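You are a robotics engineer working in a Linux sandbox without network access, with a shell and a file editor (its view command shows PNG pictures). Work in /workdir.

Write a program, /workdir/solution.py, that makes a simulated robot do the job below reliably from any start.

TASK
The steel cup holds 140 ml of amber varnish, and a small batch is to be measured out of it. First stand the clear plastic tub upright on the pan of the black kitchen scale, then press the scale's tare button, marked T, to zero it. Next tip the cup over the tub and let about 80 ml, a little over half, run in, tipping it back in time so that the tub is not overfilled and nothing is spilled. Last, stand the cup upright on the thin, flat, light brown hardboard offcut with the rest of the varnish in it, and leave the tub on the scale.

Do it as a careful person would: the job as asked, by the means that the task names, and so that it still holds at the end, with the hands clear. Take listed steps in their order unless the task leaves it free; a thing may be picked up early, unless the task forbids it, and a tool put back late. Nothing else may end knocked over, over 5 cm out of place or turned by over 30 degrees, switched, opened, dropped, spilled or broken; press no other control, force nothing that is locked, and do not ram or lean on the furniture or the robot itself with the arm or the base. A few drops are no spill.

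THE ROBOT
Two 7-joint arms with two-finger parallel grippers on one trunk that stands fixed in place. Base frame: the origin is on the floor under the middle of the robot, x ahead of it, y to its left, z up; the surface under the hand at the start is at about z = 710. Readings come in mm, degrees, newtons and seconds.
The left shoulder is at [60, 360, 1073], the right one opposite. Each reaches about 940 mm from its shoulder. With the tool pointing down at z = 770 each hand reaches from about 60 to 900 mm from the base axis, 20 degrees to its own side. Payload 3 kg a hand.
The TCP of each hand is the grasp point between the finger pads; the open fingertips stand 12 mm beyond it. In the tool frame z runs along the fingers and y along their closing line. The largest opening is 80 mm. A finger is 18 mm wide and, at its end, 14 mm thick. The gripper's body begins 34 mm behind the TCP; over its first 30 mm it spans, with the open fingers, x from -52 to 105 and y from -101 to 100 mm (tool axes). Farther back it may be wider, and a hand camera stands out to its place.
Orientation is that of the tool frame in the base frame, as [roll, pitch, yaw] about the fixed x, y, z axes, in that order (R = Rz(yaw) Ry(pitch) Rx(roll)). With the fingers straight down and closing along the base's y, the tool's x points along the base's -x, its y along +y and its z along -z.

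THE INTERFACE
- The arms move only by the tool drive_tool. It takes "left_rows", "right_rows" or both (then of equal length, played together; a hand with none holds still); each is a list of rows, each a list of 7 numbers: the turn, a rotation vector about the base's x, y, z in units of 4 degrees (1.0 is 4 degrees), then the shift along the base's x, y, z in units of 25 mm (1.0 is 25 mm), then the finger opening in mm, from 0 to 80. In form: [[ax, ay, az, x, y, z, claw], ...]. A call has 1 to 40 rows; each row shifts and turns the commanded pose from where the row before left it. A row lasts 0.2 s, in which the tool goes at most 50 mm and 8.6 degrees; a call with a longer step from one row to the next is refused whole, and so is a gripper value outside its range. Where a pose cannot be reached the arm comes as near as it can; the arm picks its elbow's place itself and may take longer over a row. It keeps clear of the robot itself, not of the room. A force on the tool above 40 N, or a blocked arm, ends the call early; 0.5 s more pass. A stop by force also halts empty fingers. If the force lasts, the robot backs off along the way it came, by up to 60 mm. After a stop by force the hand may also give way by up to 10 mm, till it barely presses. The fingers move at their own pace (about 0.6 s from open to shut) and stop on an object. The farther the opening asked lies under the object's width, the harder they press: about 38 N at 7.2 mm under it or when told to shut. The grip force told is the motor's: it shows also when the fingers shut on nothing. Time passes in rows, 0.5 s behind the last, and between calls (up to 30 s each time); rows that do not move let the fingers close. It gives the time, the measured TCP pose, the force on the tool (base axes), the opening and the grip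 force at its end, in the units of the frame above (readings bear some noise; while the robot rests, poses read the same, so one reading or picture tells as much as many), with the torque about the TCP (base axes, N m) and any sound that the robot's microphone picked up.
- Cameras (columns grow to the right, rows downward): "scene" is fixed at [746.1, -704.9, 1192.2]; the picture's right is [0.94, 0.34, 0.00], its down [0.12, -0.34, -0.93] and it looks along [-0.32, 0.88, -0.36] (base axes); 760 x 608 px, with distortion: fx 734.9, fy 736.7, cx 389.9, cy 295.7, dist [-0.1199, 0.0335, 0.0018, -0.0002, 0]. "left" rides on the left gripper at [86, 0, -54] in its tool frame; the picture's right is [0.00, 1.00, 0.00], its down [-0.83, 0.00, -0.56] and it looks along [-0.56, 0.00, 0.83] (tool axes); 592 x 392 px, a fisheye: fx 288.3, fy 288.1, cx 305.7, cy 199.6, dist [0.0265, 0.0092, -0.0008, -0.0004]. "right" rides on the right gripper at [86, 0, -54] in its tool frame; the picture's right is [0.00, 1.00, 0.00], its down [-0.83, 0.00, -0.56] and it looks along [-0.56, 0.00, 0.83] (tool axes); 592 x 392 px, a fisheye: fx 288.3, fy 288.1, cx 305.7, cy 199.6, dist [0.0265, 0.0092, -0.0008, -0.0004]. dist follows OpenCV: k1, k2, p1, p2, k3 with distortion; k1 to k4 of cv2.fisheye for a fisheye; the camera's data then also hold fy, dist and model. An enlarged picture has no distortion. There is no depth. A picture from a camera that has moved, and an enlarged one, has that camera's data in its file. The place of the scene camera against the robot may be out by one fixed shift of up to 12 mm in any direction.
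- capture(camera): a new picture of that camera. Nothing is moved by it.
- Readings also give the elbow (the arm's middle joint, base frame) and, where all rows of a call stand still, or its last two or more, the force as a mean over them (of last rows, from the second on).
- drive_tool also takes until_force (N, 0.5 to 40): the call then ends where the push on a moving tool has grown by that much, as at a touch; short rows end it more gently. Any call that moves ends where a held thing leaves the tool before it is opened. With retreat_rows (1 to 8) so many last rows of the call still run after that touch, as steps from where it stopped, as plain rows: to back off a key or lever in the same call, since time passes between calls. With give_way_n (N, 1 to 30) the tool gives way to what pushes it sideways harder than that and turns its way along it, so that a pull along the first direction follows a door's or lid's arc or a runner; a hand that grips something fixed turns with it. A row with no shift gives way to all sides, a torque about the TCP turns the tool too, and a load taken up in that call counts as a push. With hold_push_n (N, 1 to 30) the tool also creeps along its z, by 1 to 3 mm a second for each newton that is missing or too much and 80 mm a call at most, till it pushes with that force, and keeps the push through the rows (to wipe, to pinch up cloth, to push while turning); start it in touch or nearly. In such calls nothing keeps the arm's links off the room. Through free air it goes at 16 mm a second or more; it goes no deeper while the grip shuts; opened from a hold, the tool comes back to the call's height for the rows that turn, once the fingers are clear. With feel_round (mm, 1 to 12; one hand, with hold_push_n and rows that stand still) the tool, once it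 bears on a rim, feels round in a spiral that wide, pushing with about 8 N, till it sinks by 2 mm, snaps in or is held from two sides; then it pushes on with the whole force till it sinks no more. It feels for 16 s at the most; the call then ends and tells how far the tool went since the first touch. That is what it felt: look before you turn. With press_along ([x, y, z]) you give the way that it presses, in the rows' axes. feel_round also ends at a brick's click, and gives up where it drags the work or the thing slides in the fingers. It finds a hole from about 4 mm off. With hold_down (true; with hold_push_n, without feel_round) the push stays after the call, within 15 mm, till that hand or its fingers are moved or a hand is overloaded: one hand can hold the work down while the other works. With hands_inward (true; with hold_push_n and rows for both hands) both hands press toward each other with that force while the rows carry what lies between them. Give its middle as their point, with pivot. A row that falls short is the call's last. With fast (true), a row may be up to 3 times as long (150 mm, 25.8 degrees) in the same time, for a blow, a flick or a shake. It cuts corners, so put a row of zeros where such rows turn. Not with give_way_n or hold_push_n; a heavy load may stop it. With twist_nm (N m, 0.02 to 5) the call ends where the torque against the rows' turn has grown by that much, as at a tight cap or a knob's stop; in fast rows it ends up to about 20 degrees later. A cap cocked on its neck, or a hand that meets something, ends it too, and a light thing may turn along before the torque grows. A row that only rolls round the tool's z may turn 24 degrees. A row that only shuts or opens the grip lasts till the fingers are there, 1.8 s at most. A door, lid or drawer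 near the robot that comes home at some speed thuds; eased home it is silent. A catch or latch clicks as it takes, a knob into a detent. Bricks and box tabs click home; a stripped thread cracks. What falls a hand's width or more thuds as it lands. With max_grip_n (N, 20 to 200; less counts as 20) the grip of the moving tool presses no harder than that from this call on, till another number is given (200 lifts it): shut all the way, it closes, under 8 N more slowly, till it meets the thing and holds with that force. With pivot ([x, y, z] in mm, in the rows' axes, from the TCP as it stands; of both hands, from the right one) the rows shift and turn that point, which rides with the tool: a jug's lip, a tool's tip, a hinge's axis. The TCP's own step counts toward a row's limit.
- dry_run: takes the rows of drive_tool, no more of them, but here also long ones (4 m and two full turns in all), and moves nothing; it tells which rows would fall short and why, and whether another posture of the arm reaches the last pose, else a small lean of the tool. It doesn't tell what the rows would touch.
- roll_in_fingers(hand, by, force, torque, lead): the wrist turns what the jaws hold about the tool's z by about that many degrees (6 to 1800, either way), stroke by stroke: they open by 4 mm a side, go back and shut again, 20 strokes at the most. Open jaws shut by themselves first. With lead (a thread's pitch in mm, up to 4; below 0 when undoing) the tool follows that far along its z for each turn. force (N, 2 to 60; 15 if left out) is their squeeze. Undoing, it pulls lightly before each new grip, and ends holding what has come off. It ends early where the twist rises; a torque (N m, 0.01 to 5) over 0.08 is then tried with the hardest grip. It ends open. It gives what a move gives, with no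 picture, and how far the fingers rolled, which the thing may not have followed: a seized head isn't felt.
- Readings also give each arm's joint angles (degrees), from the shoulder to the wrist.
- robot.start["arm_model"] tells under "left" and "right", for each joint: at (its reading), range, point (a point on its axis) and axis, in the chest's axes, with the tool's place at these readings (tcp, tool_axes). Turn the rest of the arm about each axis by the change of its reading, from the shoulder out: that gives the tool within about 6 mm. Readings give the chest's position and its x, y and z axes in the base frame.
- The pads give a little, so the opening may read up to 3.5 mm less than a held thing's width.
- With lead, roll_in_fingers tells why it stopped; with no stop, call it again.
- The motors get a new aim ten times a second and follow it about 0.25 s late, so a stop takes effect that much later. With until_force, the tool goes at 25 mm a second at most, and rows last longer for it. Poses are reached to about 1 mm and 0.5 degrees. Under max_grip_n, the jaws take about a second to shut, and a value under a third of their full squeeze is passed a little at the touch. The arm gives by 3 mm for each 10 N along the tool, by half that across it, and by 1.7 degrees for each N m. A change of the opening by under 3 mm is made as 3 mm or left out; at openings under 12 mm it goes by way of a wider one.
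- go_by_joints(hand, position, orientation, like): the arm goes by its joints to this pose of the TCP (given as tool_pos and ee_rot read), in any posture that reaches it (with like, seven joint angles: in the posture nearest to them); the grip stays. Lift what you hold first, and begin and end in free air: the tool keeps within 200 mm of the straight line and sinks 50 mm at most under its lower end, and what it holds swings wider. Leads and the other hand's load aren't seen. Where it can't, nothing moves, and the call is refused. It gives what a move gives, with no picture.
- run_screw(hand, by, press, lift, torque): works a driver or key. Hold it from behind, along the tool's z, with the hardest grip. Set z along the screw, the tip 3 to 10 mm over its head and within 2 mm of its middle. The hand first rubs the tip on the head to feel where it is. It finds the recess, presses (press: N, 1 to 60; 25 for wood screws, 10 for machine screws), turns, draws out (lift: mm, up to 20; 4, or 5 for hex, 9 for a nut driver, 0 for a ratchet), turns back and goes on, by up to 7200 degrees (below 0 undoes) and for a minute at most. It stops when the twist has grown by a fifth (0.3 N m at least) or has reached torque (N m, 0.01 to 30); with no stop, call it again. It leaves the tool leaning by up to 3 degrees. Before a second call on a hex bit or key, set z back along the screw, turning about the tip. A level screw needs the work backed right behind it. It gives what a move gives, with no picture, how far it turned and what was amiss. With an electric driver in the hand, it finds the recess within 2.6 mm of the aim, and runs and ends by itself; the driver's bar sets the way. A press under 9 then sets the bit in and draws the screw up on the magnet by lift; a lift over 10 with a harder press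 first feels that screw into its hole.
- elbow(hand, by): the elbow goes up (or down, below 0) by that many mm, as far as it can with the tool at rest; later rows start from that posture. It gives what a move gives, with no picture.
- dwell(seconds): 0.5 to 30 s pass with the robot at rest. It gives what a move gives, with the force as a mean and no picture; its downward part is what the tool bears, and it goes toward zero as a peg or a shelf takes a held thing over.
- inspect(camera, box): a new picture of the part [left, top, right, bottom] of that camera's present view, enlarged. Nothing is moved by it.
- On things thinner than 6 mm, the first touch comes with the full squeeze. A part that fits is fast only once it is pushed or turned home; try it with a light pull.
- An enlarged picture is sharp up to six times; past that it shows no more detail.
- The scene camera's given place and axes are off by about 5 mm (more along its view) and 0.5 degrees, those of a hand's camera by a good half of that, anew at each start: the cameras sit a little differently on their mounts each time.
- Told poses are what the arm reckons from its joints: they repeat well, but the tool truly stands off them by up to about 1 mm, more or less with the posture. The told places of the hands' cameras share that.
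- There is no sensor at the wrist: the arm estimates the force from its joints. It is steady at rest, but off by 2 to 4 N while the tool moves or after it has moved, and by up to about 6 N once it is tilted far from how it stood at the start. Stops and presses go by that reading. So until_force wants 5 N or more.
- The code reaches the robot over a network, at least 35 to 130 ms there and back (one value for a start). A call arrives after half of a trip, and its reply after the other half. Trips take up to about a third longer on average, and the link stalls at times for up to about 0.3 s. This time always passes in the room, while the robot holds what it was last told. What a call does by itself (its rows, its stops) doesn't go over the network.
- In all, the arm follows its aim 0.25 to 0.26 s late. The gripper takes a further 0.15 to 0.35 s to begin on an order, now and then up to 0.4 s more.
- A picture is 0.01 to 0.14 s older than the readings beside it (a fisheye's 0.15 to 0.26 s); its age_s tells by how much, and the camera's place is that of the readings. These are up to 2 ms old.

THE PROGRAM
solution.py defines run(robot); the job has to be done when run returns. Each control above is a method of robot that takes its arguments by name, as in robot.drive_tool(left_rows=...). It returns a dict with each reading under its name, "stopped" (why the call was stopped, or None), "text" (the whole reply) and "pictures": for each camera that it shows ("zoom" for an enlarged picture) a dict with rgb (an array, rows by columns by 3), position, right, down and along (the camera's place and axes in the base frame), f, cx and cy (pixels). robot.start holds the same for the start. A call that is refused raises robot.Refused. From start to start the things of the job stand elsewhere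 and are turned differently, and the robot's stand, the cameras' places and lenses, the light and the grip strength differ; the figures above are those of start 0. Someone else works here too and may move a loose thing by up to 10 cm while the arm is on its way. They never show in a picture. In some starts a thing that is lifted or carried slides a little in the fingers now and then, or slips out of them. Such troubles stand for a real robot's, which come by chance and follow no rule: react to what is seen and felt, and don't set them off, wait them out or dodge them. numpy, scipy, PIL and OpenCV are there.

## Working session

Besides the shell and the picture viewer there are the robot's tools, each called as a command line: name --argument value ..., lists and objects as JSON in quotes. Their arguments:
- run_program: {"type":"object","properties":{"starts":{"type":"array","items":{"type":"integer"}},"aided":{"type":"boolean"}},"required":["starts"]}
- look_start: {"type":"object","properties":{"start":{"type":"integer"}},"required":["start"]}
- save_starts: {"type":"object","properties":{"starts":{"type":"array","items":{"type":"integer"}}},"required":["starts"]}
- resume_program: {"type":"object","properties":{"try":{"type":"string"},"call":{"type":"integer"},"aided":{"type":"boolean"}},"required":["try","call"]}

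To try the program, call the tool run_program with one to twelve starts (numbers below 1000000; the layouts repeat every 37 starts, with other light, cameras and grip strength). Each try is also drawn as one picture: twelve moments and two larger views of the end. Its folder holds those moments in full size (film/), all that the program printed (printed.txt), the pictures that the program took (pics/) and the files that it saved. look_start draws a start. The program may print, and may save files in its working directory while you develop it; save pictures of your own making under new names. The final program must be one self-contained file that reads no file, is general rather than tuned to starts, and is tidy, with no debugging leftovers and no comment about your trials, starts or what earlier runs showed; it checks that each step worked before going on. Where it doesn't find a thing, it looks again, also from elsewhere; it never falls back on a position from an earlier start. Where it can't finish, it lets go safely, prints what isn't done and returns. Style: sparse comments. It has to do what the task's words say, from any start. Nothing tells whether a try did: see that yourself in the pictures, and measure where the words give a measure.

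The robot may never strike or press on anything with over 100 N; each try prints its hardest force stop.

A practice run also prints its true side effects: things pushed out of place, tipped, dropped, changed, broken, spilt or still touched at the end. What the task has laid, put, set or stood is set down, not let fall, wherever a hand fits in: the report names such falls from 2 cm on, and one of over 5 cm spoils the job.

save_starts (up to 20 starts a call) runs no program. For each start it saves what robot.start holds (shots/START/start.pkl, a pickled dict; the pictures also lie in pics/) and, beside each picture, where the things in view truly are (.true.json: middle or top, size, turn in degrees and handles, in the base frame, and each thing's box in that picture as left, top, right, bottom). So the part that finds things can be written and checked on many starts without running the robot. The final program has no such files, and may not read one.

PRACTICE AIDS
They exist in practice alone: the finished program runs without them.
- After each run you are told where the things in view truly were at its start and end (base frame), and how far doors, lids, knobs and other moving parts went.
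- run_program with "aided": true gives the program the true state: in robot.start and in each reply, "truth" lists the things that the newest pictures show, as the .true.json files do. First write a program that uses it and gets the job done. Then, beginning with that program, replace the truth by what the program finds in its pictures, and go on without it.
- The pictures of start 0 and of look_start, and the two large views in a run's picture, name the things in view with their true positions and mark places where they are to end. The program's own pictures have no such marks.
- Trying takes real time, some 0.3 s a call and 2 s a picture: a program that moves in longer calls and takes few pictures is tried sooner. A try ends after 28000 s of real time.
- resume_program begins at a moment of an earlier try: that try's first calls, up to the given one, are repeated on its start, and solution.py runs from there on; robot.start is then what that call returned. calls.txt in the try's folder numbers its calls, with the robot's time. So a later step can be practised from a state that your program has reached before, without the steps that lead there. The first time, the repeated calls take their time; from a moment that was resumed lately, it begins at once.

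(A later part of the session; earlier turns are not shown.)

```bash
cd /workdir; sed -n 1,420p dev/main.py
```

```text
"""Measure out varnish: tub onto the scale, tare, pour by the display, cup onto the offcut.

Lengths are in mm and angles in degrees. A pose on the bench is (x, y, yaw).
"""
from functools import cached_property

import cv2
import numpy as np
from scipy.ndimage import map_coordinates, maximum_filter
from scipy.optimize import minimize
from scipy.signal import fftconvolve
from scipy.spatial.transform import Rotation

UP = np.array([0.0, 0.0, 1.0])
BENCH = 710.0
PAN = BENCH + 18
BOARD = BENCH + 3
CLEAR = BENCH + 145

# The batch is a little over half of what the cup holds, but never far from 80 ml.
BATCH_SHARE, BATCH_ML = 0.6, (71, 80)
GRAMS_PER_ML = 1.3
# A tipped cup keeps this much for each degree short of the tilt that empties it.
GRAMS_PER_DEGREE, EMPTY_TILT = 2.9, 78

TUB_RADIUS, TUB_HEIGHT = 48.5, 43.0
CUP_RADIUS, CUP_BORE, CUP_FOOT, CUP_HEIGHT = 36.0, 32.6, 28.0, 62.5
# The cup is gripped this far under its rim, on the taper, which wedges it if it slides.
CUP_GRIP, CUP_TAPER = 28.0, 0.25
# The offcut's corners, about its middle.
OFFCUT = [(-42.6, -92.1), (-47.6, -9.1), (-33.6, 73.9), (1.9, 78.4), (60.1, 26.4), (40.9, -24.6)]
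# Places on the scale, from the middle of its display; x points to the pan.
DISPLAY = [(-12.2, -30.2), (12.2, -30.2), (12.2, 30.2), (-12.2, 30.2)]
PAN_MIDDLE = np.array([104.0, 0.0, PAN])
TARE_BUTTON = np.array([0.0, -55.0, PAN + 3])

# In tool axes: the camera, edges of an open finger, and the underside of the hand with a margin.
CAMERA = {'position': [86, 0, -54], 'right': [0, 1, 0], 'down': [-0.828, 0, -0.561], 'along': [-0.561, 0, 0.828]}
FINGER_EDGES = np.array([[[7.4, 50.2, 9.2], [7.4, 50.2, -3.6]], [[7.4, 55.7, 8.9], [7.4, 55.7, -3.7]],
                         [[7.4, 41.7, 10.2], [7.4, 54.4, 11.0]], [[8.4, 57.1, -7.0], [8.4, 66.5, -20.9]],
                         [[6.4, 49.1, -5.2], [-9.6, 49.4, -4.8]], [[-10.6, 49.6, -7.0], [-11.6, 56.5, -19.1]]])
HULL = np.array([[x, y, -25] for x in range(-50, 51, 25) for y in range(-120, 121, 12)]
                + [[x, y, -25] for x in (-70, 75, 100, 120) for y in range(-36, 37, 12)])

SHOULDER = np.array([60.0, 360.0])
REST = {'left': [420, 430, 1000], 'right': [400, -470, 1000]}
LOOKOUTS = {'left': [[380, 170, 1090], [420, 0, 1090], [350, 260, 1080], [310, 40, 1040], [520, 120, 1060]],
            'right': [[500, -190, 1090], [520, -20, 1070], [420, -310, 1040], [400, -90, 1020], [600, -220, 1040],
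                      [670, 120, 1050]]}

# The display's digits 0 to 9: nine rows of six ink levels each.
DIGITS = ['158861 484495 770077 860068 860068 860068 770077 494494 168851',
          '148710 678810 417810 007810 007810 007810 007810 227832 788888',
          '168872 684486 440078 000286 002882 038720 286100 794333 888888',
          '168872 684496 330077 002484 007961 001387 440068 784487 278872',
          '001881 005881 028581 065481 371481 751582 888998 222582 000481',
          '588885 683221 671100 787861 685597 110078 320068 784486 278861',
          '048871 395485 770011 864651 886696 870078 770068 494387 158872',
          '888888 333487 000383 001760 005820 018600 039400 059200 068100',
          '168872 683386 780087 484484 178872 771177 860068 782287 278872',
          '168861 684495 860078 870078 695588 167568 110077 683594 278850']


class Failed(Exception):
    """A step can't be finished."""


class Missed(Failed):
    """A step went wrong in a way that a new attempt may mend."""


def turn(axis, angle):
    return Rotation.from_euler(axis, angle, degrees=True).as_matrix()


def toward(angle):
    return turn('z', angle)[:, 0]


def bearing(way):
    return np.degrees(np.arctan2(way[1], way[0]))


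def at_height(place, z):
    return np.array([place[0], place[1], z], float)


def apart(a, b):
    return float(np.hypot(a[0] - b[0], a[1] - b[1]))


def tool_axes(heading, lean=0.0, bank=0.0):
    """Fingers down and the camera on the side of `heading`; `lean` swings the fingertips to that side."""
    return turn('z', heading) @ turn('y', -lean) @ turn('x', 180 + bank)


def placed(points, pose):
    return np.asarray(points) @ turn('z', pose[2] if len(pose) > 2 else 0).T + at_height(pose, 0)


def circle(radius, z, count=96):
    t = np.linspace(0, 2 * np.pi, count + 1)
    return np.stack([radius * np.cos(t), radius * np.sin(t), np.full_like(t, z)], -1)


def polygon(corners, z, spacing):
    corners = [at_height(corner, z) for corner in [*corners, corners[0]]]
    sides = [np.linspace(a, b, int(apart(a, b) / spacing) + 1, endpoint=False) for a, b in zip(corners, corners[1:])]
    return np.vstack([*sides, corners[0]])


def scaled(outline, *factors):
    return np.array([outline * [k, k, 1] for k in factors])


def grid(xs, ys, z):
    return np.stack(np.broadcast_arrays(np.asarray(xs)[:, None], ys, z), -1)


def climb(score, start, step):
    start = np.array(start, float)
    simplex = np.vstack([start, start + step * np.eye(len(start))])
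    options = {'initial_simplex': simplex, 'xatol': 0.05, 'fatol': 1e-3}
    return minimize(lambda v: -score(v), start, method='Nelder-Mead', options=options).x


def edge_field(rgb, blur, power=0.85):
    """Colour edges as complex numbers: twice the gradient's angle, and a length that saturates by `power`."""
    tone = np.log(cv2.GaussianBlur(rgb.astype(np.float32), (0, 0), blur) + 12)
    tone = 2.5 * tone - 1.5 * tone.mean(-1, keepdims=True)
    slope = (cv2.Sobel(tone, -1, 1, 0) + 1j * cv2.Sobel(tone, -1, 0, 1)) * (blur / 0.25)
    return (slope * slope).mean(-1) / ((np.abs(slope) ** 2).mean(-1) + 1) ** power


class Picture:
    def __init__(self, data, shift=0.0):
        self.data, self.rgb = data, data['rgb']
        self.position = np.array(data['position']) + shift
        self.axes = np.array([data['right'], data['down'], data['along']]).T
        self.fisheye = data.get('model') == 'fisheye'
        self.seen = np.ones(self.rgb.shape[:2], np.float32)
        if self.fisheye:
            rows, cols = np.indices(self.seen.shape)
            behind_fingers = rows > data['cy'] + 72
            self.seen[behind_fingers | (np.hypot(cols - data['cx'], rows - data['cy']) > 310)] = 0

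    def project(self, points):
        x, y, z = np.moveaxis((points - self.position) @ self.axes, -1, 0)
        if self.fisheye:
            r = np.hypot(x, y) + 1e-9
            t = np.arctan2(r, z)
            k = t * np.polyval([*self.data['dist'][::-1], 1], t * t) / r
        else:
            k = 1 / np.maximum(z, 1)
        f = self.data['f']
        return np.stack([self.data['cx'] + f * k * x, self.data['cy'] + self.data.get('fy', f) * k * y], -1)

    def sample(self, image, points):
        pixels = np.clip(self.project(points), -99, 9999).astype(np.float32)
        return cv2.remap(image, pixels.reshape(-1, *pixels.shape[-2:]), None, cv2.INTER_LINEAR)

    def hide(self, points):
        cv2.fillConvexPoly(self.seen, cv2.convexHull(self.project(points).astype(np.int32)), 0)

    @cached_property
    def tones(self):
        """Lightness, warmth and redness, as logarithms and against the bench, which fills most of the view."""
        red, green, blue = np.moveaxis(np.log(cv2.GaussianBlur(self.rgb.astype(np.float32), (0, 0), 0.8) + 5), -1, 0)
        tones = {'light': (red + green + blue) / 3, 'warm': red - blue, 'red': red - green}
        return {name: tone - np.median(tone[self.seen > 0]) for name, tone in tones.items()}

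    def tone(self, name, points):
        """A tone at these points; NaN where they are out of sight."""
        return np.where(self.sample(self.seen, points) > 0.9, self.sample(self.tones[name], points), np.nan)

    @cached_property
    def field(self):
        return edge_field(self.rgb, 1.0 if self.fisheye else 2.5) * self.seen

    def edges(self, lines):
        """How well each piece of these lines lies along an edge."""
        pixels = self.project(lines) @ [1, 1j]
        middle, way = (pixels[..., 1:] + pixels[..., :-1]) / 2, np.exp(2j * np.angle(np.diff(pixels)))
        return -(map_coordinates(self.field, [middle.imag, middle.real], order=1) / way).real

    def closed(self, outline):
        """Edge strength of the weaker stretches of an outline, of which at least half must be in sight."""
        seen = self.sample(self.seen, outline)[0, 1:] > 0.9
        if seen.mean() < 0.5:
            return 0.0
        strength = np.minimum(self.edges(outline)[seen], 1)
        return np.percentile([part.mean() for part in np.array_split(strength, 12)], 25)


def trace(picture, outlines, pose, least):
    """A rough pose refined until the outlines lie on edges, or None if the first of them isn't there."""
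    pose = climb(lambda v: picture.edges(placed(outlines, v)).mean(), pose, 1.0)
    return pose if picture.closed(placed(outlines[0], pose)) > least else None


def find(picture, near, reach, outlines, rate, least, yaws=(0,), step=1.5):
    """Pose within `reach` of `near` at which the outlines lie on edges and `rate` is best, or None."""
    size = int(np.abs(outlines[0][:, :2]).max() * 1.2 / step) + 2
    span = np.arange(-reach - size * step, reach + size * step, step)
    points = grid(near[0] + span, near[1] + span, outlines[0][0, 2])
    seen = cv2.erode(picture.sample(picture.seen, points), np.ones((5, 5))) > 0.9
    field = edge_field(picture.sample(cv2.GaussianBlur(picture.rgb, (0, 0), 0.6), points), 1.2, 0.9) * seen
    field = field.astype(np.complex64)

    def scores(yaw):
        cells = placed(outlines[0], [0, 0, yaw]) @ [1j, 1, 0] / step
        middle, way = (cells[1:] + cells[:-1]) / 2, np.exp(2j * np.angle(np.diff(cells)))
        kernel = np.zeros((2 * size + 1, 2 * size + 1), np.complex64)
        np.add.at(kernel, (size - np.rint(middle.imag).astype(int), size - np.rint(middle.real).astype(int)), -1 / way)
        return fftconvolve(field, kernel, 'valid').real

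    maps = np.array([scores(yaw) for yaw in yaws])
    score = maps.max(0)
    peaks = np.argwhere(score == maximum_filter(score, int(min(reach, 40) / step)))
    best = None
    for row, col in sorted(peaks, key=lambda peak: -score[tuple(peak)])[:12]:
        pose = [*points[row + size, col + size, :2], yaws[maps[:, row, col].argmax()]][:2 + (len(yaws) > 1)]
        pose = trace(picture, outlines, pose, 0.2)
        rating = 0 if pose is None else picture.closed(placed(outlines[0], pose)) + rate(pose)
        if rating > least:
            best, least = pose, rating
    return best


def level(values, percent):
    values = values[np.isfinite(values)]
    return np.percentile(values, percent) if values.size else np.nan


def tub_outlines(floor):
    rim = circle(TUB_RADIUS, floor + TUB_HEIGHT)
    return np.array([rim, rim, rim, circle(45, floor + TUB_HEIGHT), circle(40, floor + 1)])


def find_tub_on_pan(picture, near, reach):
    outlines, span = tub_outlines(PAN), np.arange(-min(reach, 80), min(reach, 80), 1.5)
    places = grid(near[0] + span, near[1] + span, 0).reshape(-1, 3)
    rough = picture.edges(places[:, None, None] + outlines[:, ::3]).mean((1, 2))
    return trace(picture, outlines, places[rough.argmax(), :2], 0.2)


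def find_tub(picture, near, reach):
    """The tub on the bench: a faint ring that takes the warmth out of what lies behind it."""
    outlines = tub_outlines(BENCH)
    rim = outlines[0]

    def rate(pose):
        outside = picture.tone('warm', placed(scaled(rim, 1.05, 1.1, 1.15), pose)).mean(0)
        inside = picture.tone('warm', placed(scaled(rim, 0.87, 0.92, 0.97), pose)).mean(0)
        light = picture.tone('light', placed(scaled(rim, 0.2, 0.4, 0.6, 0.8), pose))
        return 5 * min(level(outside - inside, 25), 0.1) - 2 * max(level(light, 75) - level(light, 25) - 0.2, 0)

    return find(picture, near, reach, outlines, rate, 0.55)


def find_cup(picture, near, reach, floor=BENCH):
    """The cup: a steel ring round an amber inside."""
    rim = circle(CUP_BORE, floor + CUP_HEIGHT)

    def rate(pose):
        inner, steel = picture.tone('warm', placed(scaled(rim, 0.9, 1.05), pose))
        amber = picture.tone('warm', placed(scaled(rim, 0.3, 0.55, 0.7, 0.8, 0.9), pose))
        return 2 * min(level(inner - steel, 25), 0.3) + min(level(amber, 50), 0.4)

    return find(picture, near, reach, scaled(rim, 1, CUP_RADIUS / CUP_BORE), rate, 1.45)


def find_offcut(picture, near, reach):
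    """The offcut: its outline round an even face, a little lighter than the bench beside it."""
    outline = polygon(OFFCUT, BOARD, 3.0)

    def rate(pose):
        inside, outside = picture.tone('light', placed(scaled(outline, 0.92, 1.08), pose))
        red = picture.tone('red', placed(scaled(outline, 0.6, 0.75, 0.9), pose))
        return 2 * min(level(inside - outside, 50), 0.08) - 3 * max(level(red, 85) - level(red, 15) - 0.05, 0)

    return find(picture, near, reach, [outline], rate, 0.5, range(0, 360, 6), 2.5)


def find_scale(picture, near, reach):
    """The scale's display: a light, greenish field in a dark top, with the white T of the button beside it."""
    outline = polygon(DISPLAY, PAN, 1.5)
    button = TARE_BUTTON + scaled(circle(1, 0, 24), 0, 1.5, 3, 4.5, 12, 14)

    def mark(pose):
        light = picture.tone('light', placed(button, pose))
        return np.nan_to_num(level(light[:4], 85) - level(light[4:], 80))

    def upright(pose):
        return max([np.array([*pose[:2], (pose[2] + half) % 360 - 180]) for half in (0, 180)], key=mark)

    def rate(pose):
        inside, outside = picture.tone('light', placed(scaled(outline, 0.85, 1.3), pose))
        red, warm = (level(picture.tone(name, placed(scaled(outline, 0.85), pose)), 50) for name in ('red', 'warm'))
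        contrast = min(level(inside - outside, 30), 0.6) + min(level(inside, 30), 0.2)
        return contrast + 2 * min(mark(upright(pose)), 0.3) - 3 * max(red, 0) - 2 * max(-warm - 0.5, 0)

    pose = find(picture, near, reach, [outline], rate, 2.05, range(0, 180, 10))
    return None if pose is None else upright(pose)


def glyphs(picture, scale):
    """The signs on the display from left to right, as (width, height, small picture)."""
    pose = trace(picture, [polygon(DISPLAY, PAN, 1.5)], scale, 0.6)
    if pose is None:
        return []
    field = placed(grid(np.arange(11, -11, -0.2), np.arange(29, -29, -0.2), PAN), pose)
    grey = picture.sample(picture.rgb.mean(-1, dtype=np.float32), field)
    grey = cv2.GaussianBlur(grey, (0, 0), 1.0)
    ink = 1 - grey / cv2.blur(cv2.morphologyEx(grey, cv2.MORPH_CLOSE, np.ones((31, 31))), (15, 15))
    ink /= max(np.percentile(ink, 98.5), 0.1)
    count, labels, boxes, _ = cv2.connectedComponentsWithStats((ink > 0.55).astype(np.uint8))
    signs = []
    for left, top, width, height, area in sorted(map(tuple, boxes[1:])):
        if area > 100:
            small = cv2.resize(ink[top:top + height, left:left + width], (6, 9), interpolation=cv2.INTER_AREA)
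            signs.append((width * 0.2, height * 0.2, small))
    return signs


def read_grams(picture, scale):
    """The number on the display, or None if any sign of it is in doubt."""
    signs = glyphs(picture, scale)
    shapes = [np.array([*map(float, ''.join(digit.split()))]) for digit in DIGITS]
    text = ''
    for width, height, small in signs[:-1]:
        if height < 5 and not text:
            text = '-'
            continue
        match = [np.corrcoef(small.ravel(), shape)[0, 1] for shape in shapes]
        if not max(match) > 0.85 or width > height:
            return None
        text += str(np.argmax(match))
    return int(text) if text.strip('-') else None


def camera_shift(pictures):
    """How far a hand's camera sits off its told place, in tool axes, from where it sees the open fingers."""
    view = Picture({**pictures[0], **CAMERA})
    lines = np.linspace(FINGER_EDGES[:, 0], FINGER_EDGES[:, 1], 10, axis=1)
    lines = np.concatenate([lines, lines * [1, -1, 1]])
    shifts = np.mgrid[-9:10, -9:10, -6:7:2].reshape(3, -1).T @ view.axes.T
    view.field = np.mean([edge_field(p['rgb'], 2.0, 0.9) for p in pictures], 0)
    rough = shifts[view.edges(lines - shifts[:, None, None]).mean((1, 2)).argmax()]
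    view.field = np.mean([edge_field(p['rgb'], 1.0, 0.75) for p in pictures], 0)
    return climb(lambda v: view.edges(lines - v).mean(), rough, 0.6)


class Hand:
    def __init__(self, robot, side):
        self.robot, self.side = robot, side
        self.state = robot.start
        self.opening = 80.0
        self.shift = np.zeros(3)
        self.picture = None
        self.stops = []

    @property
    def position(self):
        return np.array(self.state[self.side + '_tool_pos'], float)

    @property
    def axes(self):
        return turn('xyz', self.state[self.side + '_ee_rot'])

    @property
    def width(self):
        return self.state[self.side + '_width']

    def drive(self, steps, **options):
        rows = [[*map(float, step), float(self.opening)] for step in steps]
        self.state = self.robot.drive_tool(**{self.side + '_rows': rows}, **options)

    def way_to(self, position, axes):
        spin = Rotation.from_matrix(axes @ self.axes.T).as_rotvec(degrees=True)
        return np.concatenate([spin / 4, (position - self.position) / 25])

    def halt(self, reason):
        self.stops.append((self.position, self.axes))
        raise Missed(f'the {self.side} hand {reason}')

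    def move(self, position, axes=None, speed=230, spin=40):
        """Go along a straight line with eased ends; tells whether the hand got there."""
        axes = self.axes if axes is None else axes
        heading = bearing(self.axes[:, 0]) % 360
        if abs(bearing(axes[:, 0]) % 360 - heading) > 160:
            # A wide turn goes by way of the middle of the wrist's range.
            self.glide((self.position + position) / 2, turn('z', 180 - heading) @ self.axes, speed, spin)
        self.glide(position, axes, speed, spin)
        return np.abs(self.way_to(position, axes) * [4, 4, 4, 25, 25, 25]).max() < 8

    def glide(self, position, axes, speed, spin):
        way = self.way_to(position, axes)
        seconds = 1.5 * max(4 * np.linalg.norm(way[:3]) / spin, 25 * np.linalg.norm(way[3:]) / speed)
        t = np.linspace(0, 1, int(seconds / 0.2) + 2)
        steps = np.diff(3 * t ** 2 - 2 * t ** 3)[:, None] * way
        for first in range(0, len(steps), 40):
            self.drive(steps[first:first + 40])
            if self.state['stopped']:
                self.halt('was stopped or lost its load')

    def feel(self, position, force, slack):
        """Go slowly until something is touched, which must not happen more than `slack` short of the position."""
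        way = self.way_to(position, self.axes)
        count = int(25 * np.linalg.norm(way) / 3.5) + 1
        self.drive([way / count] * count, until_force=force)
        if np.linalg.norm(position - self.position) > slack:
            self.halt('met something on its way')

    def grip(self, opening, **options):
        self.opening = opening
        self.drive(np.zeros((3, 6)), **options)

    def let_go(self, opening):
        self.grip(opening)
```

```bash
cd /workdir; sed -n 420,892p dev/main.py
```

```text
        self.grip(opening)
        self.rise(CLEAR)

    def hover(self, position, axes, distance):
        """Go to that far short of a pose, along the fingers."""
        self.move(position - distance * axes[:, 2], axes)

    def aim(self, camera, axes):
        self.move(camera - axes @ CAMERA['position'], axes)

    def wait(self, seconds):
        self.state = self.robot.dwell(seconds=seconds)

    def look(self):
        self.wait(0.5)
        self.picture = Picture(self.robot.capture(camera=self.side)['pictures'][self.side], self.axes @ self.shift)
        return self.picture

    def zoom(self, points):
        """An enlarged picture of these points, from where the hand last looked."""
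        pixels, size = self.picture.project(points), self.picture.rgb.shape[1::-1]
        middle, half = pixels.mean(0), max(np.ptp(pixels, axis=0).max() * 0.7, 45)
        box = [int(v) for v in (*np.maximum(middle - half, 0), *np.minimum(middle + half, size))]
        return Picture(self.robot.inspect(camera=self.side, box=box)['pictures']['zoom'], self.axes @ self.shift)

    def rise(self, z):
        if self.position[2] < z:
            self.move(at_height(self.position, z), speed=150)

    def rest(self):
        self.rise(CLEAR + 45)
        self.opening = 80
        self.move(REST[self.side], tool_axes(180))


class Job:
    def __init__(self, robot):
        self.robot = robot
        self.left, self.right = Hand(robot, 'left'), Hand(robot, 'right')
        self.overviews = []
        self.scale = self.tub = self.cup = self.offcut = None
        self.tub_floor = self.cup_floor = BENCH
        self.heading = self.cup_width = None
        self.grams = self.tilt = 0

    # Looking

    def survey(self):
        for hand in self.left, self.right:
            first, axes = self.robot.start['pictures'][hand.side], hand.axes
            hand.aim(LOOKOUTS[hand.side][0], tool_axes(180, 25))
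            second = hand.look().data
            hand.shift = camera_shift([first, second])
            self.overviews += [Picture(second, hand.axes @ hand.shift), Picture(first, axes @ hand.shift)]
        self.left.rest()

        def sighting(finder, pictures):
            poses = (finder(picture, picture.position, 330) for picture in pictures)
            return next((pose for pose in poses if pose is not None), None)

        self.scale = sighting(find_scale, self.overviews[1:])
        self.tub = sighting(find_tub, self.overviews[2:])
        self.cup = sighting(find_cup, self.overviews)
        self.offcut = sighting(find_offcut, self.overviews)

    def search(self, hand, finder, name):
        hand.rise(CLEAR + 50)
        for lookout in LOOKOUTS[hand.side]:
            if hand is self.left and self.holds_cup():
                hand.aim(np.add(lookout, [-120, 0, 0]), tool_axes(180))
            else:
                hand.aim(lookout, tool_axes(180, 25))
            pose = finder(hand.look(), lookout, 330)
            if pose is not None:
                return pose
        raise Failed(f'the {name} was not found')

    def locate(self, hand, finder, name, guess, approach):
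        """Look at a thing from the place that `approach` goes to, until it is where it was expected."""
        for _ in range(5):
            if guess is None:
                guess = self.search(hand, finder, name)
            approach(guess)
            pose = finder(hand.look(), guess, 130)
            if pose is not None and apart(pose, guess) < 15:
                return pose
            guess = pose
        raise Failed(f'the {name} could not be located')

    def inspect_scale(self):
        def approach(scale):
            self.right.rise(CLEAR)
            self.right.aim(placed([-45, -25, PAN + 230], scale), tool_axes(180 + scale[2], 5))

        self.scale = self.locate(self.right, find_scale, 'scale', self.scale, approach)

    def weigh(self, patience=8):
        """The display's reading once it has come to rest, or None if it can't be read."""
        display, grams = placed(polygon(DISPLAY, PAN, 10), self.scale), None
        for _ in range(patience):
            self.right.wait(0.8)
            before, grams = grams, read_grams(self.right.zoom(display), self.scale)
            if grams is not None and grams == before:
                break
        return grams

    def crowding(self, position, axes, taking):
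        """How much of the hand would be near the cup, the tub, an earlier stop, the tall red vice or other things."""
        hull = position + HULL @ axes.T
        cost = 0
        for name, place, radius, top in (('cup', self.cup, CUP_RADIUS, self.cup_floor + CUP_HEIGHT),
                                         ('tub', self.tub, TUB_RADIUS, self.tub_floor + TUB_HEIGHT)):
            if place is not None and name != taking:
                depth = np.minimum(radius + 8 - np.linalg.norm(hull[:, :2] - place, axis=1), top + 5 - hull[:, 2])
                cost += np.maximum(depth, 0).sum() / 5
        for stop, stop_axes in self.left.stops + self.right.stops:
            cost += 5 * (apart(stop, position) < 90 and stop[2] < CLEAR and stop_axes[:, 0] @ axes[:, 0] > 0.97)
        light, red = (np.array([view.tone(name, hull)[0] for view in self.overviews]) for name in ('light', 'red'))
        on_scale = (hull - at_height(self.scale, 0)) @ turn('z', self.scale[2])
        free = (np.abs(on_scale[:, 0] - 86) < 140) & (np.abs(on_scale[:, 1]) < 115)
        free |= ((np.abs(light) < 0.7) & (np.abs(red) < 0.2)).any(0)
        vice = ~free & (red > 0.3).any(0) & (hull[:, 2] < CLEAR - 10)
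        return cost + 0.5 * vice.sum() + 0.15 * (~free & (hull[:, 2] < BENCH + 65)).sum()

    def roomiest(self, choices, pose_for, taking=None):
        """The choice that leaves the hand most room; the earlier ones are preferred."""
        costs = [self.crowding(*pose_for(choice), taking) + 0.7 * rank for rank, choice in enumerate(choices)]
        return choices[int(np.argmin(costs))]

    # The tub

    @staticmethod
    def pinch_pose(tub, floor, side):
        """The fingers astride the tub's wall on that side of it."""
        return at_height(tub, floor + 32) + 44 * toward(side), tool_axes(side - 90, 0, -7)

    def holds_tub(self):
        return self.right.opening == 0 and 1.0 < self.right.width < 12

    def check_tub(self):
        if not self.holds_tub():
            raise Missed('the tub is not in the fingers')

    def take_tub(self):
        hand, floor = self.right, self.tub_floor
        finder = find_tub_on_pan if floor == PAN else find_tub
        hand.opening = 38

        def best_side(tub):
            return self.roomiest([230, 205, 255, 180, 280], lambda side: self.pinch_pose(tub, floor, side), 'tub')

        hand.rise(CLEAR)
        self.tub = self.locate(hand, finder, 'tub', self.tub,
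                               lambda tub: hand.hover(*self.pinch_pose(tub, floor, best_side(tub)), 115))
        side = best_side(self.tub)
        hand.hover(*self.pinch_pose(self.tub, floor, side), 55)
        tub = trace(hand.look(), tub_outlines(floor), self.tub, 0.3)
        if tub is None or apart(tub, self.tub) > 8:
            raise Missed('the tub has moved')
        position, axes = self.pinch_pose(tub, floor, side)
        hand.hover(position, axes, 35)
        hand.feel(position, 8, 6)
        hand.grip(0, max_grip_n=20)
        self.check_tub()
        hand.move(hand.position + 90 * UP, speed=120)
        self.check_tub()

    def set_tub_down(self, place, floor, side):
        position, axes = self.pinch_pose(place, floor, side)
        for height in 70, 22:
            self.right.move(position + height * UP, axes, speed=120)
            self.check_tub()
        self.right.feel(position - 3 * UP, 6, 25)
        self.right.let_go(34)

    def tub_is_placed(self):
        self.inspect_scale()
        middle = placed(PAN_MIDDLE, self.scale)
        tub = find_tub_on_pan(self.right.picture, middle, 80)
        if tub is None:
            self.tub_floor = BENCH
            return False
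        self.tub, self.tub_floor = tub, PAN
        return apart(tub, middle) < 20

    def stand_tub(self):
        hand = self.right

        def approach(scale):
            position, axes = self.pinch_pose(placed(PAN_MIDDLE, scale), PAN, 215 + scale[2])
            hand.move(position + 75 * UP + 45 * axes[:, 0], axes, speed=160)
            self.check_tub()

        if not self.holds_tub():
            if self.tub_is_placed():
                return
            self.take_tub()
        self.scale = self.locate(hand, find_scale, 'scale', self.scale, approach)
        self.set_tub_down(placed(PAN_MIDDLE, self.scale), PAN, 215 + self.scale[2])
        if not self.tub_is_placed():
            raise Missed('the tub is not in the middle of the pan')

    def tare(self):
        hand = self.right
        self.stand_tub()
        button = placed(TARE_BUTTON, self.scale) + 12 * UP
        headings = [self.scale[2] + heading for heading in (180, 160, 200, 140, 220, 120, 240, 100)]
        axes = tool_axes(self.roomiest(headings, lambda heading: (button, tool_axes(heading))))
        hand.opening = 0
        hand.hover(button, axes, 80)
        hand.hover(button, axes, 14)
        hand.feel(button - 8 * UP, 8, 14)
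        hand.hover(button, axes, 80)
        hand.opening = 80
        hand.wait(1.5)
        if not self.tub_is_placed():
            raise Missed('the tub has moved')
        if self.weigh() != 0:
            raise Missed('the scale is not at zero')

    # The cup

    def holds_cup(self):
        return self.left.opening == 0 and self.left.width > 50

    def check_cup(self):
        if not self.holds_cup():
            raise Missed('the cup is not in the fingers')

    def slide(self):
        """How far the cup has slid down in the fingers, which its taper forces apart."""
        return (self.left.width - self.cup_width) / CUP_TAPER if self.holds_cup() else 0

    def cup_pose(self, place, z, heading):
        """The hand's pose with the cup's foot at that height."""
        return at_height(place, z + CUP_HEIGHT - CUP_GRIP + max(self.slide(), 0)), tool_axes(heading)

    def cup_heading(self, place, floor):
        return self.roomiest([215, 180, 245, 150, 275, 120], lambda to: self.cup_pose(place, floor, to), 'cup')

    def move_cup(self, position, axes, speed=130, spin=30):
        self.check_cup()
        arrived = self.left.move(position, axes, speed, spin)
        self.check_cup()
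        if not arrived:
            self.left.halt('fell short with the cup')

    def secure_cup(self):
        """Put the cup back for a new grip if it has slid."""
        if abs(self.slide()) > 7:
            self.right.rest()
            self.set_cup_down(self.cup, self.cup_floor, self.heading)
            raise Missed('the cup has slid in the fingers')

    def take_cup(self):
        hand, floor = self.left, self.cup_floor
        hand.opening = 80

        def finder(picture, near, reach):
            return find_cup(picture, near, reach, floor)

        def approach(cup):
            hand.move(*self.cup_pose(cup, floor + 125, self.cup_heading(cup, floor)))

        hand.rise(CLEAR)
        self.cup = self.locate(hand, finder, 'cup', self.cup, approach)
        self.heading = self.cup_heading(self.cup, floor)
        hand.move(*self.cup_pose(self.cup, floor + 65, self.heading))
        cup = finder(hand.look(), self.cup, 20)
        if cup is None or apart(cup, self.cup) > 8:
            raise Missed('the cup has moved')
        hand.move(*self.cup_pose(cup, floor + 48, self.heading))
        hand.feel(self.cup_pose(cup, floor, self.heading)[0], 8, 6)
        hand.grip(0, max_grip_n=60)
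        self.cup_width = hand.width
        self.move_cup(*self.cup_pose(cup, BENCH + 100, self.heading), 90)
        self.secure_cup()

    def hide_cup(self, picture):
        """Take the held cup out of a picture by the hand that holds it."""
        rim = self.slide() - CUP_GRIP
        cup = np.vstack([circle(CUP_RADIUS + 3, rim), circle(CUP_FOOT + 3, rim + CUP_HEIGHT + 2)])
        picture.hide(self.left.position + cup @ self.left.axes.T)
        return picture

    def set_cup_down(self, place, floor, heading):
        if apart(self.left.position, place) > 40:
            self.move_cup(*self.cup_pose(place, CLEAR, heading))
        self.move_cup(*self.cup_pose(place, floor + 25, heading), 110)
        self.left.feel(self.cup_pose(place, floor - 9, heading)[0], 6, 18)
        self.cup, self.cup_floor, self.heading = np.array(place[:2]), floor, heading
        self.left.let_go(80)

    # Pouring

    def watch_display(self):
        """Bring the right camera to a place beside the work from which it can read the display."""
        for offset in [-225, -225, 255], [-180, -270, 270], [-270, -170, 240]:
            self.right.aim(at_height(self.scale, PAN) + offset, tool_axes(bearing(offset), -10))
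            scale = find_scale(self.right.look(), self.scale, 130)
            self.scale = self.scale if scale is None else scale
            grams = self.weigh(4)
            if grams is not None:
                self.grams = grams
                return
        raise Missed('the display could not be read')

    def tip_cup(self, heading, tilt, spin):
        """Tip the cup away from the camera, about its lip, which is kept as low over the tub as the foot allows."""
        angle = np.radians(tilt)
        foot_below_lip = CUP_HEIGHT * np.cos(angle) - (CUP_RADIUS - CUP_FOOT) * np.sin(angle)
        lip = at_height(self.tub, PAN + TUB_HEIGHT + 12 + max(foot_below_lip, 14)) - 5 * toward(heading)
        axes = tool_axes(heading, tilt)
        self.move_cup(lip - axes @ [-CUP_RADIUS, 0, max(self.slide(), 0) - CUP_GRIP], axes, 100, spin)

    def content(self):
        """Grams that the cup held at first, from what has run out at its present tilt."""
        return self.grams + GRAMS_PER_DEGREE * (EMPTY_TILT - self.tilt)

    def lacking(self):
        return round(np.clip(BATCH_SHARE * self.content(), *np.multiply(BATCH_ML, GRAMS_PER_ML))) - self.grams

    def update_grams(self):
        """Read the display while varnish runs; tells by how much it has risen."""
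        for _ in range(3):
            grams = self.weigh(1)
            if grams is not None and -3 <= grams - self.grams <= 35:
                gain, self.grams = grams - self.grams, grams
                return gain
        raise Missed('the display gives no sound reading')

    def trickle(self, heading):
        """Tip on whenever the flow slackens, ever more gently, and tip back just before the batch is complete."""
        self.tip_cup(heading, self.tilt, 15)
        gain = self.update_grams()
        while self.lacking() > 1.5 * gain:
            if abs(self.slide()) > 9:
                raise Missed('the cup has slid in the fingers')
            if gain < max(self.lacking() / 6, 1):
                if self.tilt > EMPTY_TILT or self.content() < 0.8 * BATCH_ML[0] * GRAMS_PER_ML:
                    raise Failed('no more varnish reaches the tub')
                self.tilt += np.clip(self.lacking() / 12, 0.5, 4)
                self.tip_cup(heading, self.tilt, 15)
            gain = self.update_grams()
        self.tip_cup(heading, self.tilt - 18, 40)
        self.left.wait(3)
        self.update_grams()

    def approach_tub(self, heading):
        """Bring the cup to the tub and a camera to the display; tells whether the tub is seen well on the pan."""
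        for distance in 45, 85, 15:
            self.move_cup(*self.cup_pose(self.tub - distance * toward(heading)[:2], BENCH + 105, heading))
            self.secure_cup()
            self.watch_display()
            middle = placed(PAN_MIDDLE, self.scale)
            tub = find_tub_on_pan(self.hide_cup(self.left.look()), middle, 80)
            if tub is not None:
                self.tub = tub
                return self.tilt > 0 or apart(tub, middle) < 28
        return False

    def tub_pattern(self):
        """The edges in the side of the tub that faces the right camera, which the cup never hides."""
        side = bearing(self.right.position[:2] - self.tub)
        wall = placed([circle(TUB_RADIUS, z)[:49] for z in PAN + np.arange(TUB_HEIGHT + 1)], [*self.tub, side - 90])
        return self.right.zoom(np.vstack(wall)).edges(wall).ravel()

    def pour(self):
        if not self.holds_cup():
            self.right.rest()
            self.take_cup()
        heading = bearing(self.tub - SHOULDER) - 80
        if not self.approach_tub(heading):
            if not self.tilt:
                self.attempt(self.clear_hands)
                self.attempt(self.tare)
            raise Missed('the tub is not seen in the middle of the pan')
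        pattern = self.tub_pattern()
        self.tip_cup(heading, 0, 20)
        if np.corrcoef(pattern, self.tub_pattern())[0, 1] < 0.5:
            raise Missed('the tub has moved')
        self.tilt = max(self.tilt - 5, 20)
        try:
            while self.lacking() > 0:
                self.trickle(heading)
        finally:
            for back in np.linspace(self.tilt - 18, 0, 3):
                self.tip_cup(heading, back, 35)
        self.left.wait(4)
        self.grams = self.weigh() or self.grams

    def stand_cup(self):
        hand = self.left

        def approach(offcut):
            heading = self.cup_heading(offcut, BOARD)
            self.move_cup(*self.cup_pose(at_height(offcut, 0) - 10 * toward(heading), CLEAR + 60, heading))

        def finder(picture, near, reach):
            return find_offcut(self.hide_cup(picture), near, reach)

        self.right.rest()
        if not self.holds_cup():
            if self.cup_floor == BOARD and self.cup_is_placed():
                return
            self.take_cup()
        hand.rise(CLEAR + 50)
        self.offcut = self.locate(hand, finder, 'offcut', self.offcut, approach)
        self.set_cup_down(self.offcut, BOARD, self.cup_heading(self.offcut, BOARD))
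        if not self.cup_is_placed():
            raise Missed('the cup is not seen on the offcut')

    def cup_is_placed(self):
        self.left.rise(CLEAR + 30)
        for height in 290, 360:
            self.left.aim(at_height(self.cup, BOARD + height) - 30 * toward(self.heading), tool_axes(self.heading, 30))
            picture = self.left.look()
            cup = find_cup(picture, self.cup, 130, BOARD)
            if cup is not None:
                picture.hide(placed([*circle(CUP_RADIUS + 2, BOARD + CUP_HEIGHT), *circle(CUP_FOOT + 2, BOARD)], cup))
                offcut = trace(picture, [polygon(OFFCUT, BOARD, 3.0)], self.offcut, 0.08)
                if offcut is not None and apart(cup, offcut) < 15:
                    return True
        return False

    # The whole

    def recover(self):
        for hand, holding, opening in (self.left, self.holds_cup(), 80), (self.right, self.holds_tub(), 38):
            if hand.opening == 0 and not holding:
                hand.grip(opening)
            hand.rise(CLEAR)

    def attempt(self, step):
        for number in range(8):
            try:
                if number:
                    self.recover()
                return step()
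            except Missed as miss:
                reason = miss
        raise Failed(reason)

    def work(self, steps):
        """Do the named steps in their order; tells whether all were done."""
        for number, step in enumerate(steps.values()):
            try:
                self.attempt(step)
            except (Failed, self.robot.Refused) as reason:
                print(f"Not done: {', '.join(list(steps)[number:])} ({reason}).")
                return False
        return True

    def clear_hands(self):
        """Put back whatever is still held, and take both hands away."""
        if self.holds_tub():
            self.set_tub_down(self.tub, self.tub_floor, 230)
        self.right.rest()
        if self.holds_cup():
            self.left.rise(CLEAR + 50)
            self.set_cup_down(self.cup, self.cup_floor, self.heading)
        self.left.rest()


def run(robot):
    job = Job(robot)
    done = job.work({'finding the things': job.survey,
                     'standing the tub on the scale': job.stand_tub,
                     'zeroing the scale': job.tare,
                     'pouring the varnish': job.pour,
                     'standing the cup on the offcut': job.stand_cup})
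    if job.work({'clearing the hands': job.clear_hands}) and done:
        print(f'Done: the tub holds {job.grams} g, about {job.grams / GRAMS_PER_ML:.0f} ml.')
```

```bash
cd /workdir; ls runs/033_start132; cat dev/tail.py; cat dev/lib.py; cat dev/kin.py; cat dev/t_paths.py
```

```text
calls.txt
film
film.png
pics
printed.txt
solution.py


# ---- dev instrumentation
import pickle, sys
np.set_printoptions(precision=1, suppress=True, linewidth=200)
OUT, TRUTH, LOG = {}, {}, []
def log(*a):
    LOG.append(' '.join(str(x) for x in a))
class Spy:
    def __init__(s, r): s.r = r; s.start = r.start; s.Refused = r.Refused; s.clock = 0; s.note(r.start)
    def note(s, rep):
        TRUTH.update({t['name']: t for t in rep.get('truth', [])})
        s.clock = rep.get('clock', s.clock)
    def __getattr__(s, name):
        def call(**kw):
            rep = getattr(s.r, name)(**kw); s.note(rep)
            if name == 'drive_tool':
                h = 'left' if 'left_rows' in kw else 'right'
                log('  %.1f' % s.clock, h[0], next(f for f in (sys._getframe(i).f_code.co_name for i in range(2, 10)) if f not in ('<genexpr>', 'call', 'drive', 'glide', 'move', 'hover', 'aim', 'g', 'move_cup')), rep[h + '_tool_pos'], 'w', rep[h + '_width'], 'F', rep[h + '_contact_force'], 'q', np.round(rep[h + '_joint angles']).astype(int), (rep['stopped'] or '')[:90])
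                if rep['stopped'] and 'as was asked' not in rep['stopped']: print('STOP %.1f' % s.clock, rep[h + '_tool_pos'], rep['stopped'][:100])
            if name in ('capture', 'inspect'):
                for k, p in rep['pictures'].items():
                    if name == 'capture' or KEEP_ZOOM: OUT['%03d_%s' % (len(OUT), k)] = dict(p, truth=rep.get('truth'), clock=s.clock)
            return rep
        return call
KEEP_ZOOM = False
def true_place(name):
    t = TRUTH.get({'find_tub': 'clear plastic tub', 'find_tub_on_pan': 'clear plastic tub', 'find_cup': 'steel varnish cup', 'find_offcut': 'hardboard offcut', 'find_scale': 'kitchen scale'}[name])
    if t is None: return None
    c = np.array(t['centre'], float)
    if name == 'find_offcut': c += turn('z', t['yaw']) @ [-4, 9, 0]
    if name == 'find_scale': c += turn('z', t['yaw'] + 90) @ [-86, 0, 0]
    return c[:2]
def spy_finder(name):
    f = globals()[name]
    def g(picture, near, reach, *a):
        x = f(picture, near, reach, *a); c = true_place(name)
        log(name, 'pic', len(OUT) - 1, 'near', np.array(near[:2]), reach, '->', x, 'err', None if x is None or c is None else x[:2] - c)
        return x
    globals()[name] = g
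for _n in ('find_tub_on_pan', 'find_tub', 'find_cup', 'find_offcut', 'find_scale'): spy_finder(_n)
def spy_method(cls, name, show):
    f = getattr(cls, name)
    def g(self, *a, **k):
        x = f(self, *a, **k); log(name, show(self, x, a)); return x
    setattr(cls, name, g)
spy_method(Job, 'roomiest', lambda j, x, a: (list(a[0]).index(x), round(float(x))))
spy_method(Job, 'weigh', lambda j, x, a: (x, j.robot.clock))
spy_method(Job, 'tip_cup', lambda j, x, a: round(float(a[1]), 1))
spy_method(Job, 'update_grams', lambda j, x, a: (round(float(j.tilt), 1), j.grams, x, j.lacking(), round(float(j.content())), j.robot.clock))
spy_method(Job, 'cup_is_placed', lambda j, x, a: x)
_trace = trace
def trace(picture, outlines, pose, least):
    if sys._getframe(1).f_code.co_name == 'find': return _trace(picture, outlines, pose, least)
    p = _trace(picture, outlines, pose, -9); c = picture.closed(placed(outlines[0], p))
    if least < 0.5 or c < 0.9: log('trace', round(float(c), 2), least)
    return p if c > least else None
GLYPHS = []
_glyphs = glyphs
def glyphs(picture, scale):
    g = _glyphs(picture, scale); GLYPHS.append(g); return g
_Missed = Missed
class Missed(_Missed):
    def __init__(s, why): super().__init__(why); print('MISSED:', why); log('MISSED', why)
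_run = run
def run(robot):
    try:
        (dev_run if 'dev_run' in globals() else _run)(Spy(robot))
    finally:
        open('log.txt', 'w').write('\n'.join(LOG) + '\n')
        for p in OUT.values(): p['rgb'] = cv2.imencode('.png', p['rgb'])[1]
        pickle.dump(OUT, open('out.pkl', 'wb')); pickle.dump(GLYPHS, open('glyphs.pkl', 'wb'))
_PAT = []
def _show_pattern(j, x, a):
    _PAT.append(x); return round(float(np.corrcoef(_PAT[-2], x)[0, 1]), 2) if len(_PAT) % 2 == 0 else ''
spy_method(Job, 'tub_pattern', _show_pattern)
import sys,glob,json; sys.path.insert(0,'/workdir/dev')
from sheet import *
for f in ['base','cam','top','kin']: exec(open(f'/workdir/dev/{f}.py').read())
np.set_printoptions(precision=2,suppress=True,linewidth=200)
S12=[0,1,3,6,9,11,12,15,22,23,29,30]
def load(s):
    o=pickle.load(open(f'/workdir/runs/006_start{s}/out.pkl','rb')); T={}
    for p in o.values(): T.update({t['name']:t for t in p['truth']})
    return o,T
exec(open('/workdir/dev/edge.py').read())
def tool_pic(p):
    pos,R=p['tool']; q=dict(p); q['position']=R.T@(p['position']-pos)
    for k in ['right','down','along']: q[k]=R.T@p[k]
    return q
exec(open('/workdir/dev/cal.py').read())
def cring(c,r,z,n=48):
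    t=np.linspace(0,2*np.pi,n+1); return np.stack([c[0]+r*np.cos(t),c[1]+r*np.sin(t),np.full(n+1,float(z))],-1)
def calibrated(s):
    o,T=load(s); CAL=pickle.load(open('/tmp/cal.pkl','rb'))
    for k,p in o.items():
        if 'tool' in p: p['position']=p['position']+p['tool'][1]@CAL[s][0 if k in('sl','obsl','cup','off') else 1]
    return o,T
def crop(p,P,half,lines=(),k=4,cols=[(0,255,0),(255,0,255),(0,255,255)]):
    q=project(p,P); x0,y0=int(q[0]-half),int(q[1]-half)
    M=np.array([[k,0,-k*x0+(k-1)/2],[0,k,-k*y0+(k-1)/2]],float)
    im=cv2.warpAffine(p['rgb'],M,(2*half*k,2*half*k),flags=cv2.INTER_CUBIC)
    for i,L in enumerate(lines):
        uv=project(p,L)@M[:,:2].T+M[:,2]
        for a in uv.reshape(-1,2): cv2.circle(im,(int(round(a[0])),int(round(a[1]))),1,cols[i%len(cols)],-1)
    return im
from scipy.ndimage import maximum_filter
exec(open('/workdir/dev/see.py').read())
def shot(s):
    st=pickle.load(open(f'/workdir/shots/{s}/start.pkl','rb')); T={}
    for f in glob.glob(f'/workdir/shots/{s}/pics/*.true.json'):
        j=json.load(open(f)); j=j if isinstance(j,list) else j.get('things',j)
        T.update({t['name']:t for t in j})
    return st['pictures'],T
def views(keys=('sl','sr','obsl','scale','tub','obsr','cup','off'),shots=True):
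    for s in S12:
        o,T=calibrated(s)
        for k in keys: yield f'{s}{k}',add_mask(o[k]),T
    if shots:
        for s in range(37):
            o,T=shot(s)
            for k in('left','right'): yield f'{s}{k}',add_mask(o[k]),T
def visible(p,c,r,z):
    return sample(p,cring(c,r,z)[None],p['seen']).mean()
def pics(run):
    o=pickle.load(open(f'/workdir/runs/{run}/out.pkl','rb'))
    for p in o.values(): p['rgb']=cv2.imdecode(p['rgb'],1)
    return {int(k[:3]):dict(p,cam=k[4:]) for k,p in o.items()}
def main():
    import importlib.util
    spec=importlib.util.spec_from_file_location('m','/workdir/dev/main.py'); m=importlib.util.module_from_spec(spec); spec.loader.exec_module(m); return m
def runpics(run,m):
    """Picture objects with the finger calibration applied."""
    o=pics(run); s=int(run.split('start')[1]); C=np.array([m.CAMERA[k] for k in('right','down','along')]).T; out={}
    sh={c:m.camera_shift([p for p in o.values() if p['cam']==c][:1]) for c in('left','right')}
    for k,p in o.items():
        if p['cam'] in sh:
            A=np.array([p['right'],p['down'],p['along']]).T; R=A@C.T
            P=m.Picture(p,R@sh[p['cam']]); P.R=R; P.tcp=np.array(p['position'])-R@m.CAMERA['position']; P.cam=p['cam']
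            P.truth={t['name']:t for t in (p.get('truth') or [])}; out[k]=P
    return out
from scipy.optimize import least_squares
class Kin:
    def __init__(s, start, hand):
        m = start['arm_model'][hand]
        A, o = np.array(start['chest axes'], float).T, np.array(start['chest position'], float)
        s.at, s.range = np.array(m['at']), np.array(m['range'])
        s.pt, s.ax = np.array(m['point']) @ A.T + o, np.array(m['axis']) @ A.T
        s.ax /= np.linalg.norm(s.ax,axis=1)[:,None]
        s.tcp, s.R = A @ m['tcp'] + o, A @ np.array(m['tool_axes']).T
    def fk(s, q):
        turns = Rot.from_rotvec(s.ax * (np.asarray(q) - s.at)[:, None], degrees=True).as_matrix()
        R, t, pts, axes = np.eye(3), np.zeros(3), [], []
        for M, p, a in zip(turns, s.pt, s.ax):
            pts.append(R @ p + t); axes.append(R @ a)
            t = t + R @ (p - M @ p); R = R @ M
        return R @ s.tcp + t, R @ s.R, np.array(pts), np.array(axes)
    def ik(s, pos, R, q0, w=0.02):
        def f(q):
            p, M, _, _ = s.fk(q)
            mid=s.range.mean(1); half=(s.range[:,1]-s.range[:,0])/2
            return np.r_[p - pos, 5*Rot.from_matrix(M @ R.T).as_rotvec(degrees=True), w*50*((q-mid)/half)**3, w*0.3*q[2]]
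        r = least_squares(f, np.clip(q0, s.range[:,0]+1, s.range[:,1]-1), bounds=(s.range[:,0], s.range[:,1]))
        return r.x, np.linalg.norm(r.fun[:6])
_ap, _pat, _tr, _n = Job.approach_tub, Job.tub_pattern, Job.update_grams, {'a': 0, 'p': 0, 's': 0}
def approach_tub(self, heading):
    _n['a'] += 1; x = _ap(self, heading)
    return x and _n['a'] != 2
def tub_pattern(self):
    _n['p'] += 1; x = _pat(self)
    return np.random.permutation(x) if _n['p'] == 2 else x
def update_grams(self):
    x = _tr(self)
    if self.grams > 40 and not _n['s']:
        _n['s'] = 1; self.cup_width += 3
    return x
Job.approach_tub, Job.tub_pattern, Job.update_grams = approach_tub, tub_pattern, update_grams
```

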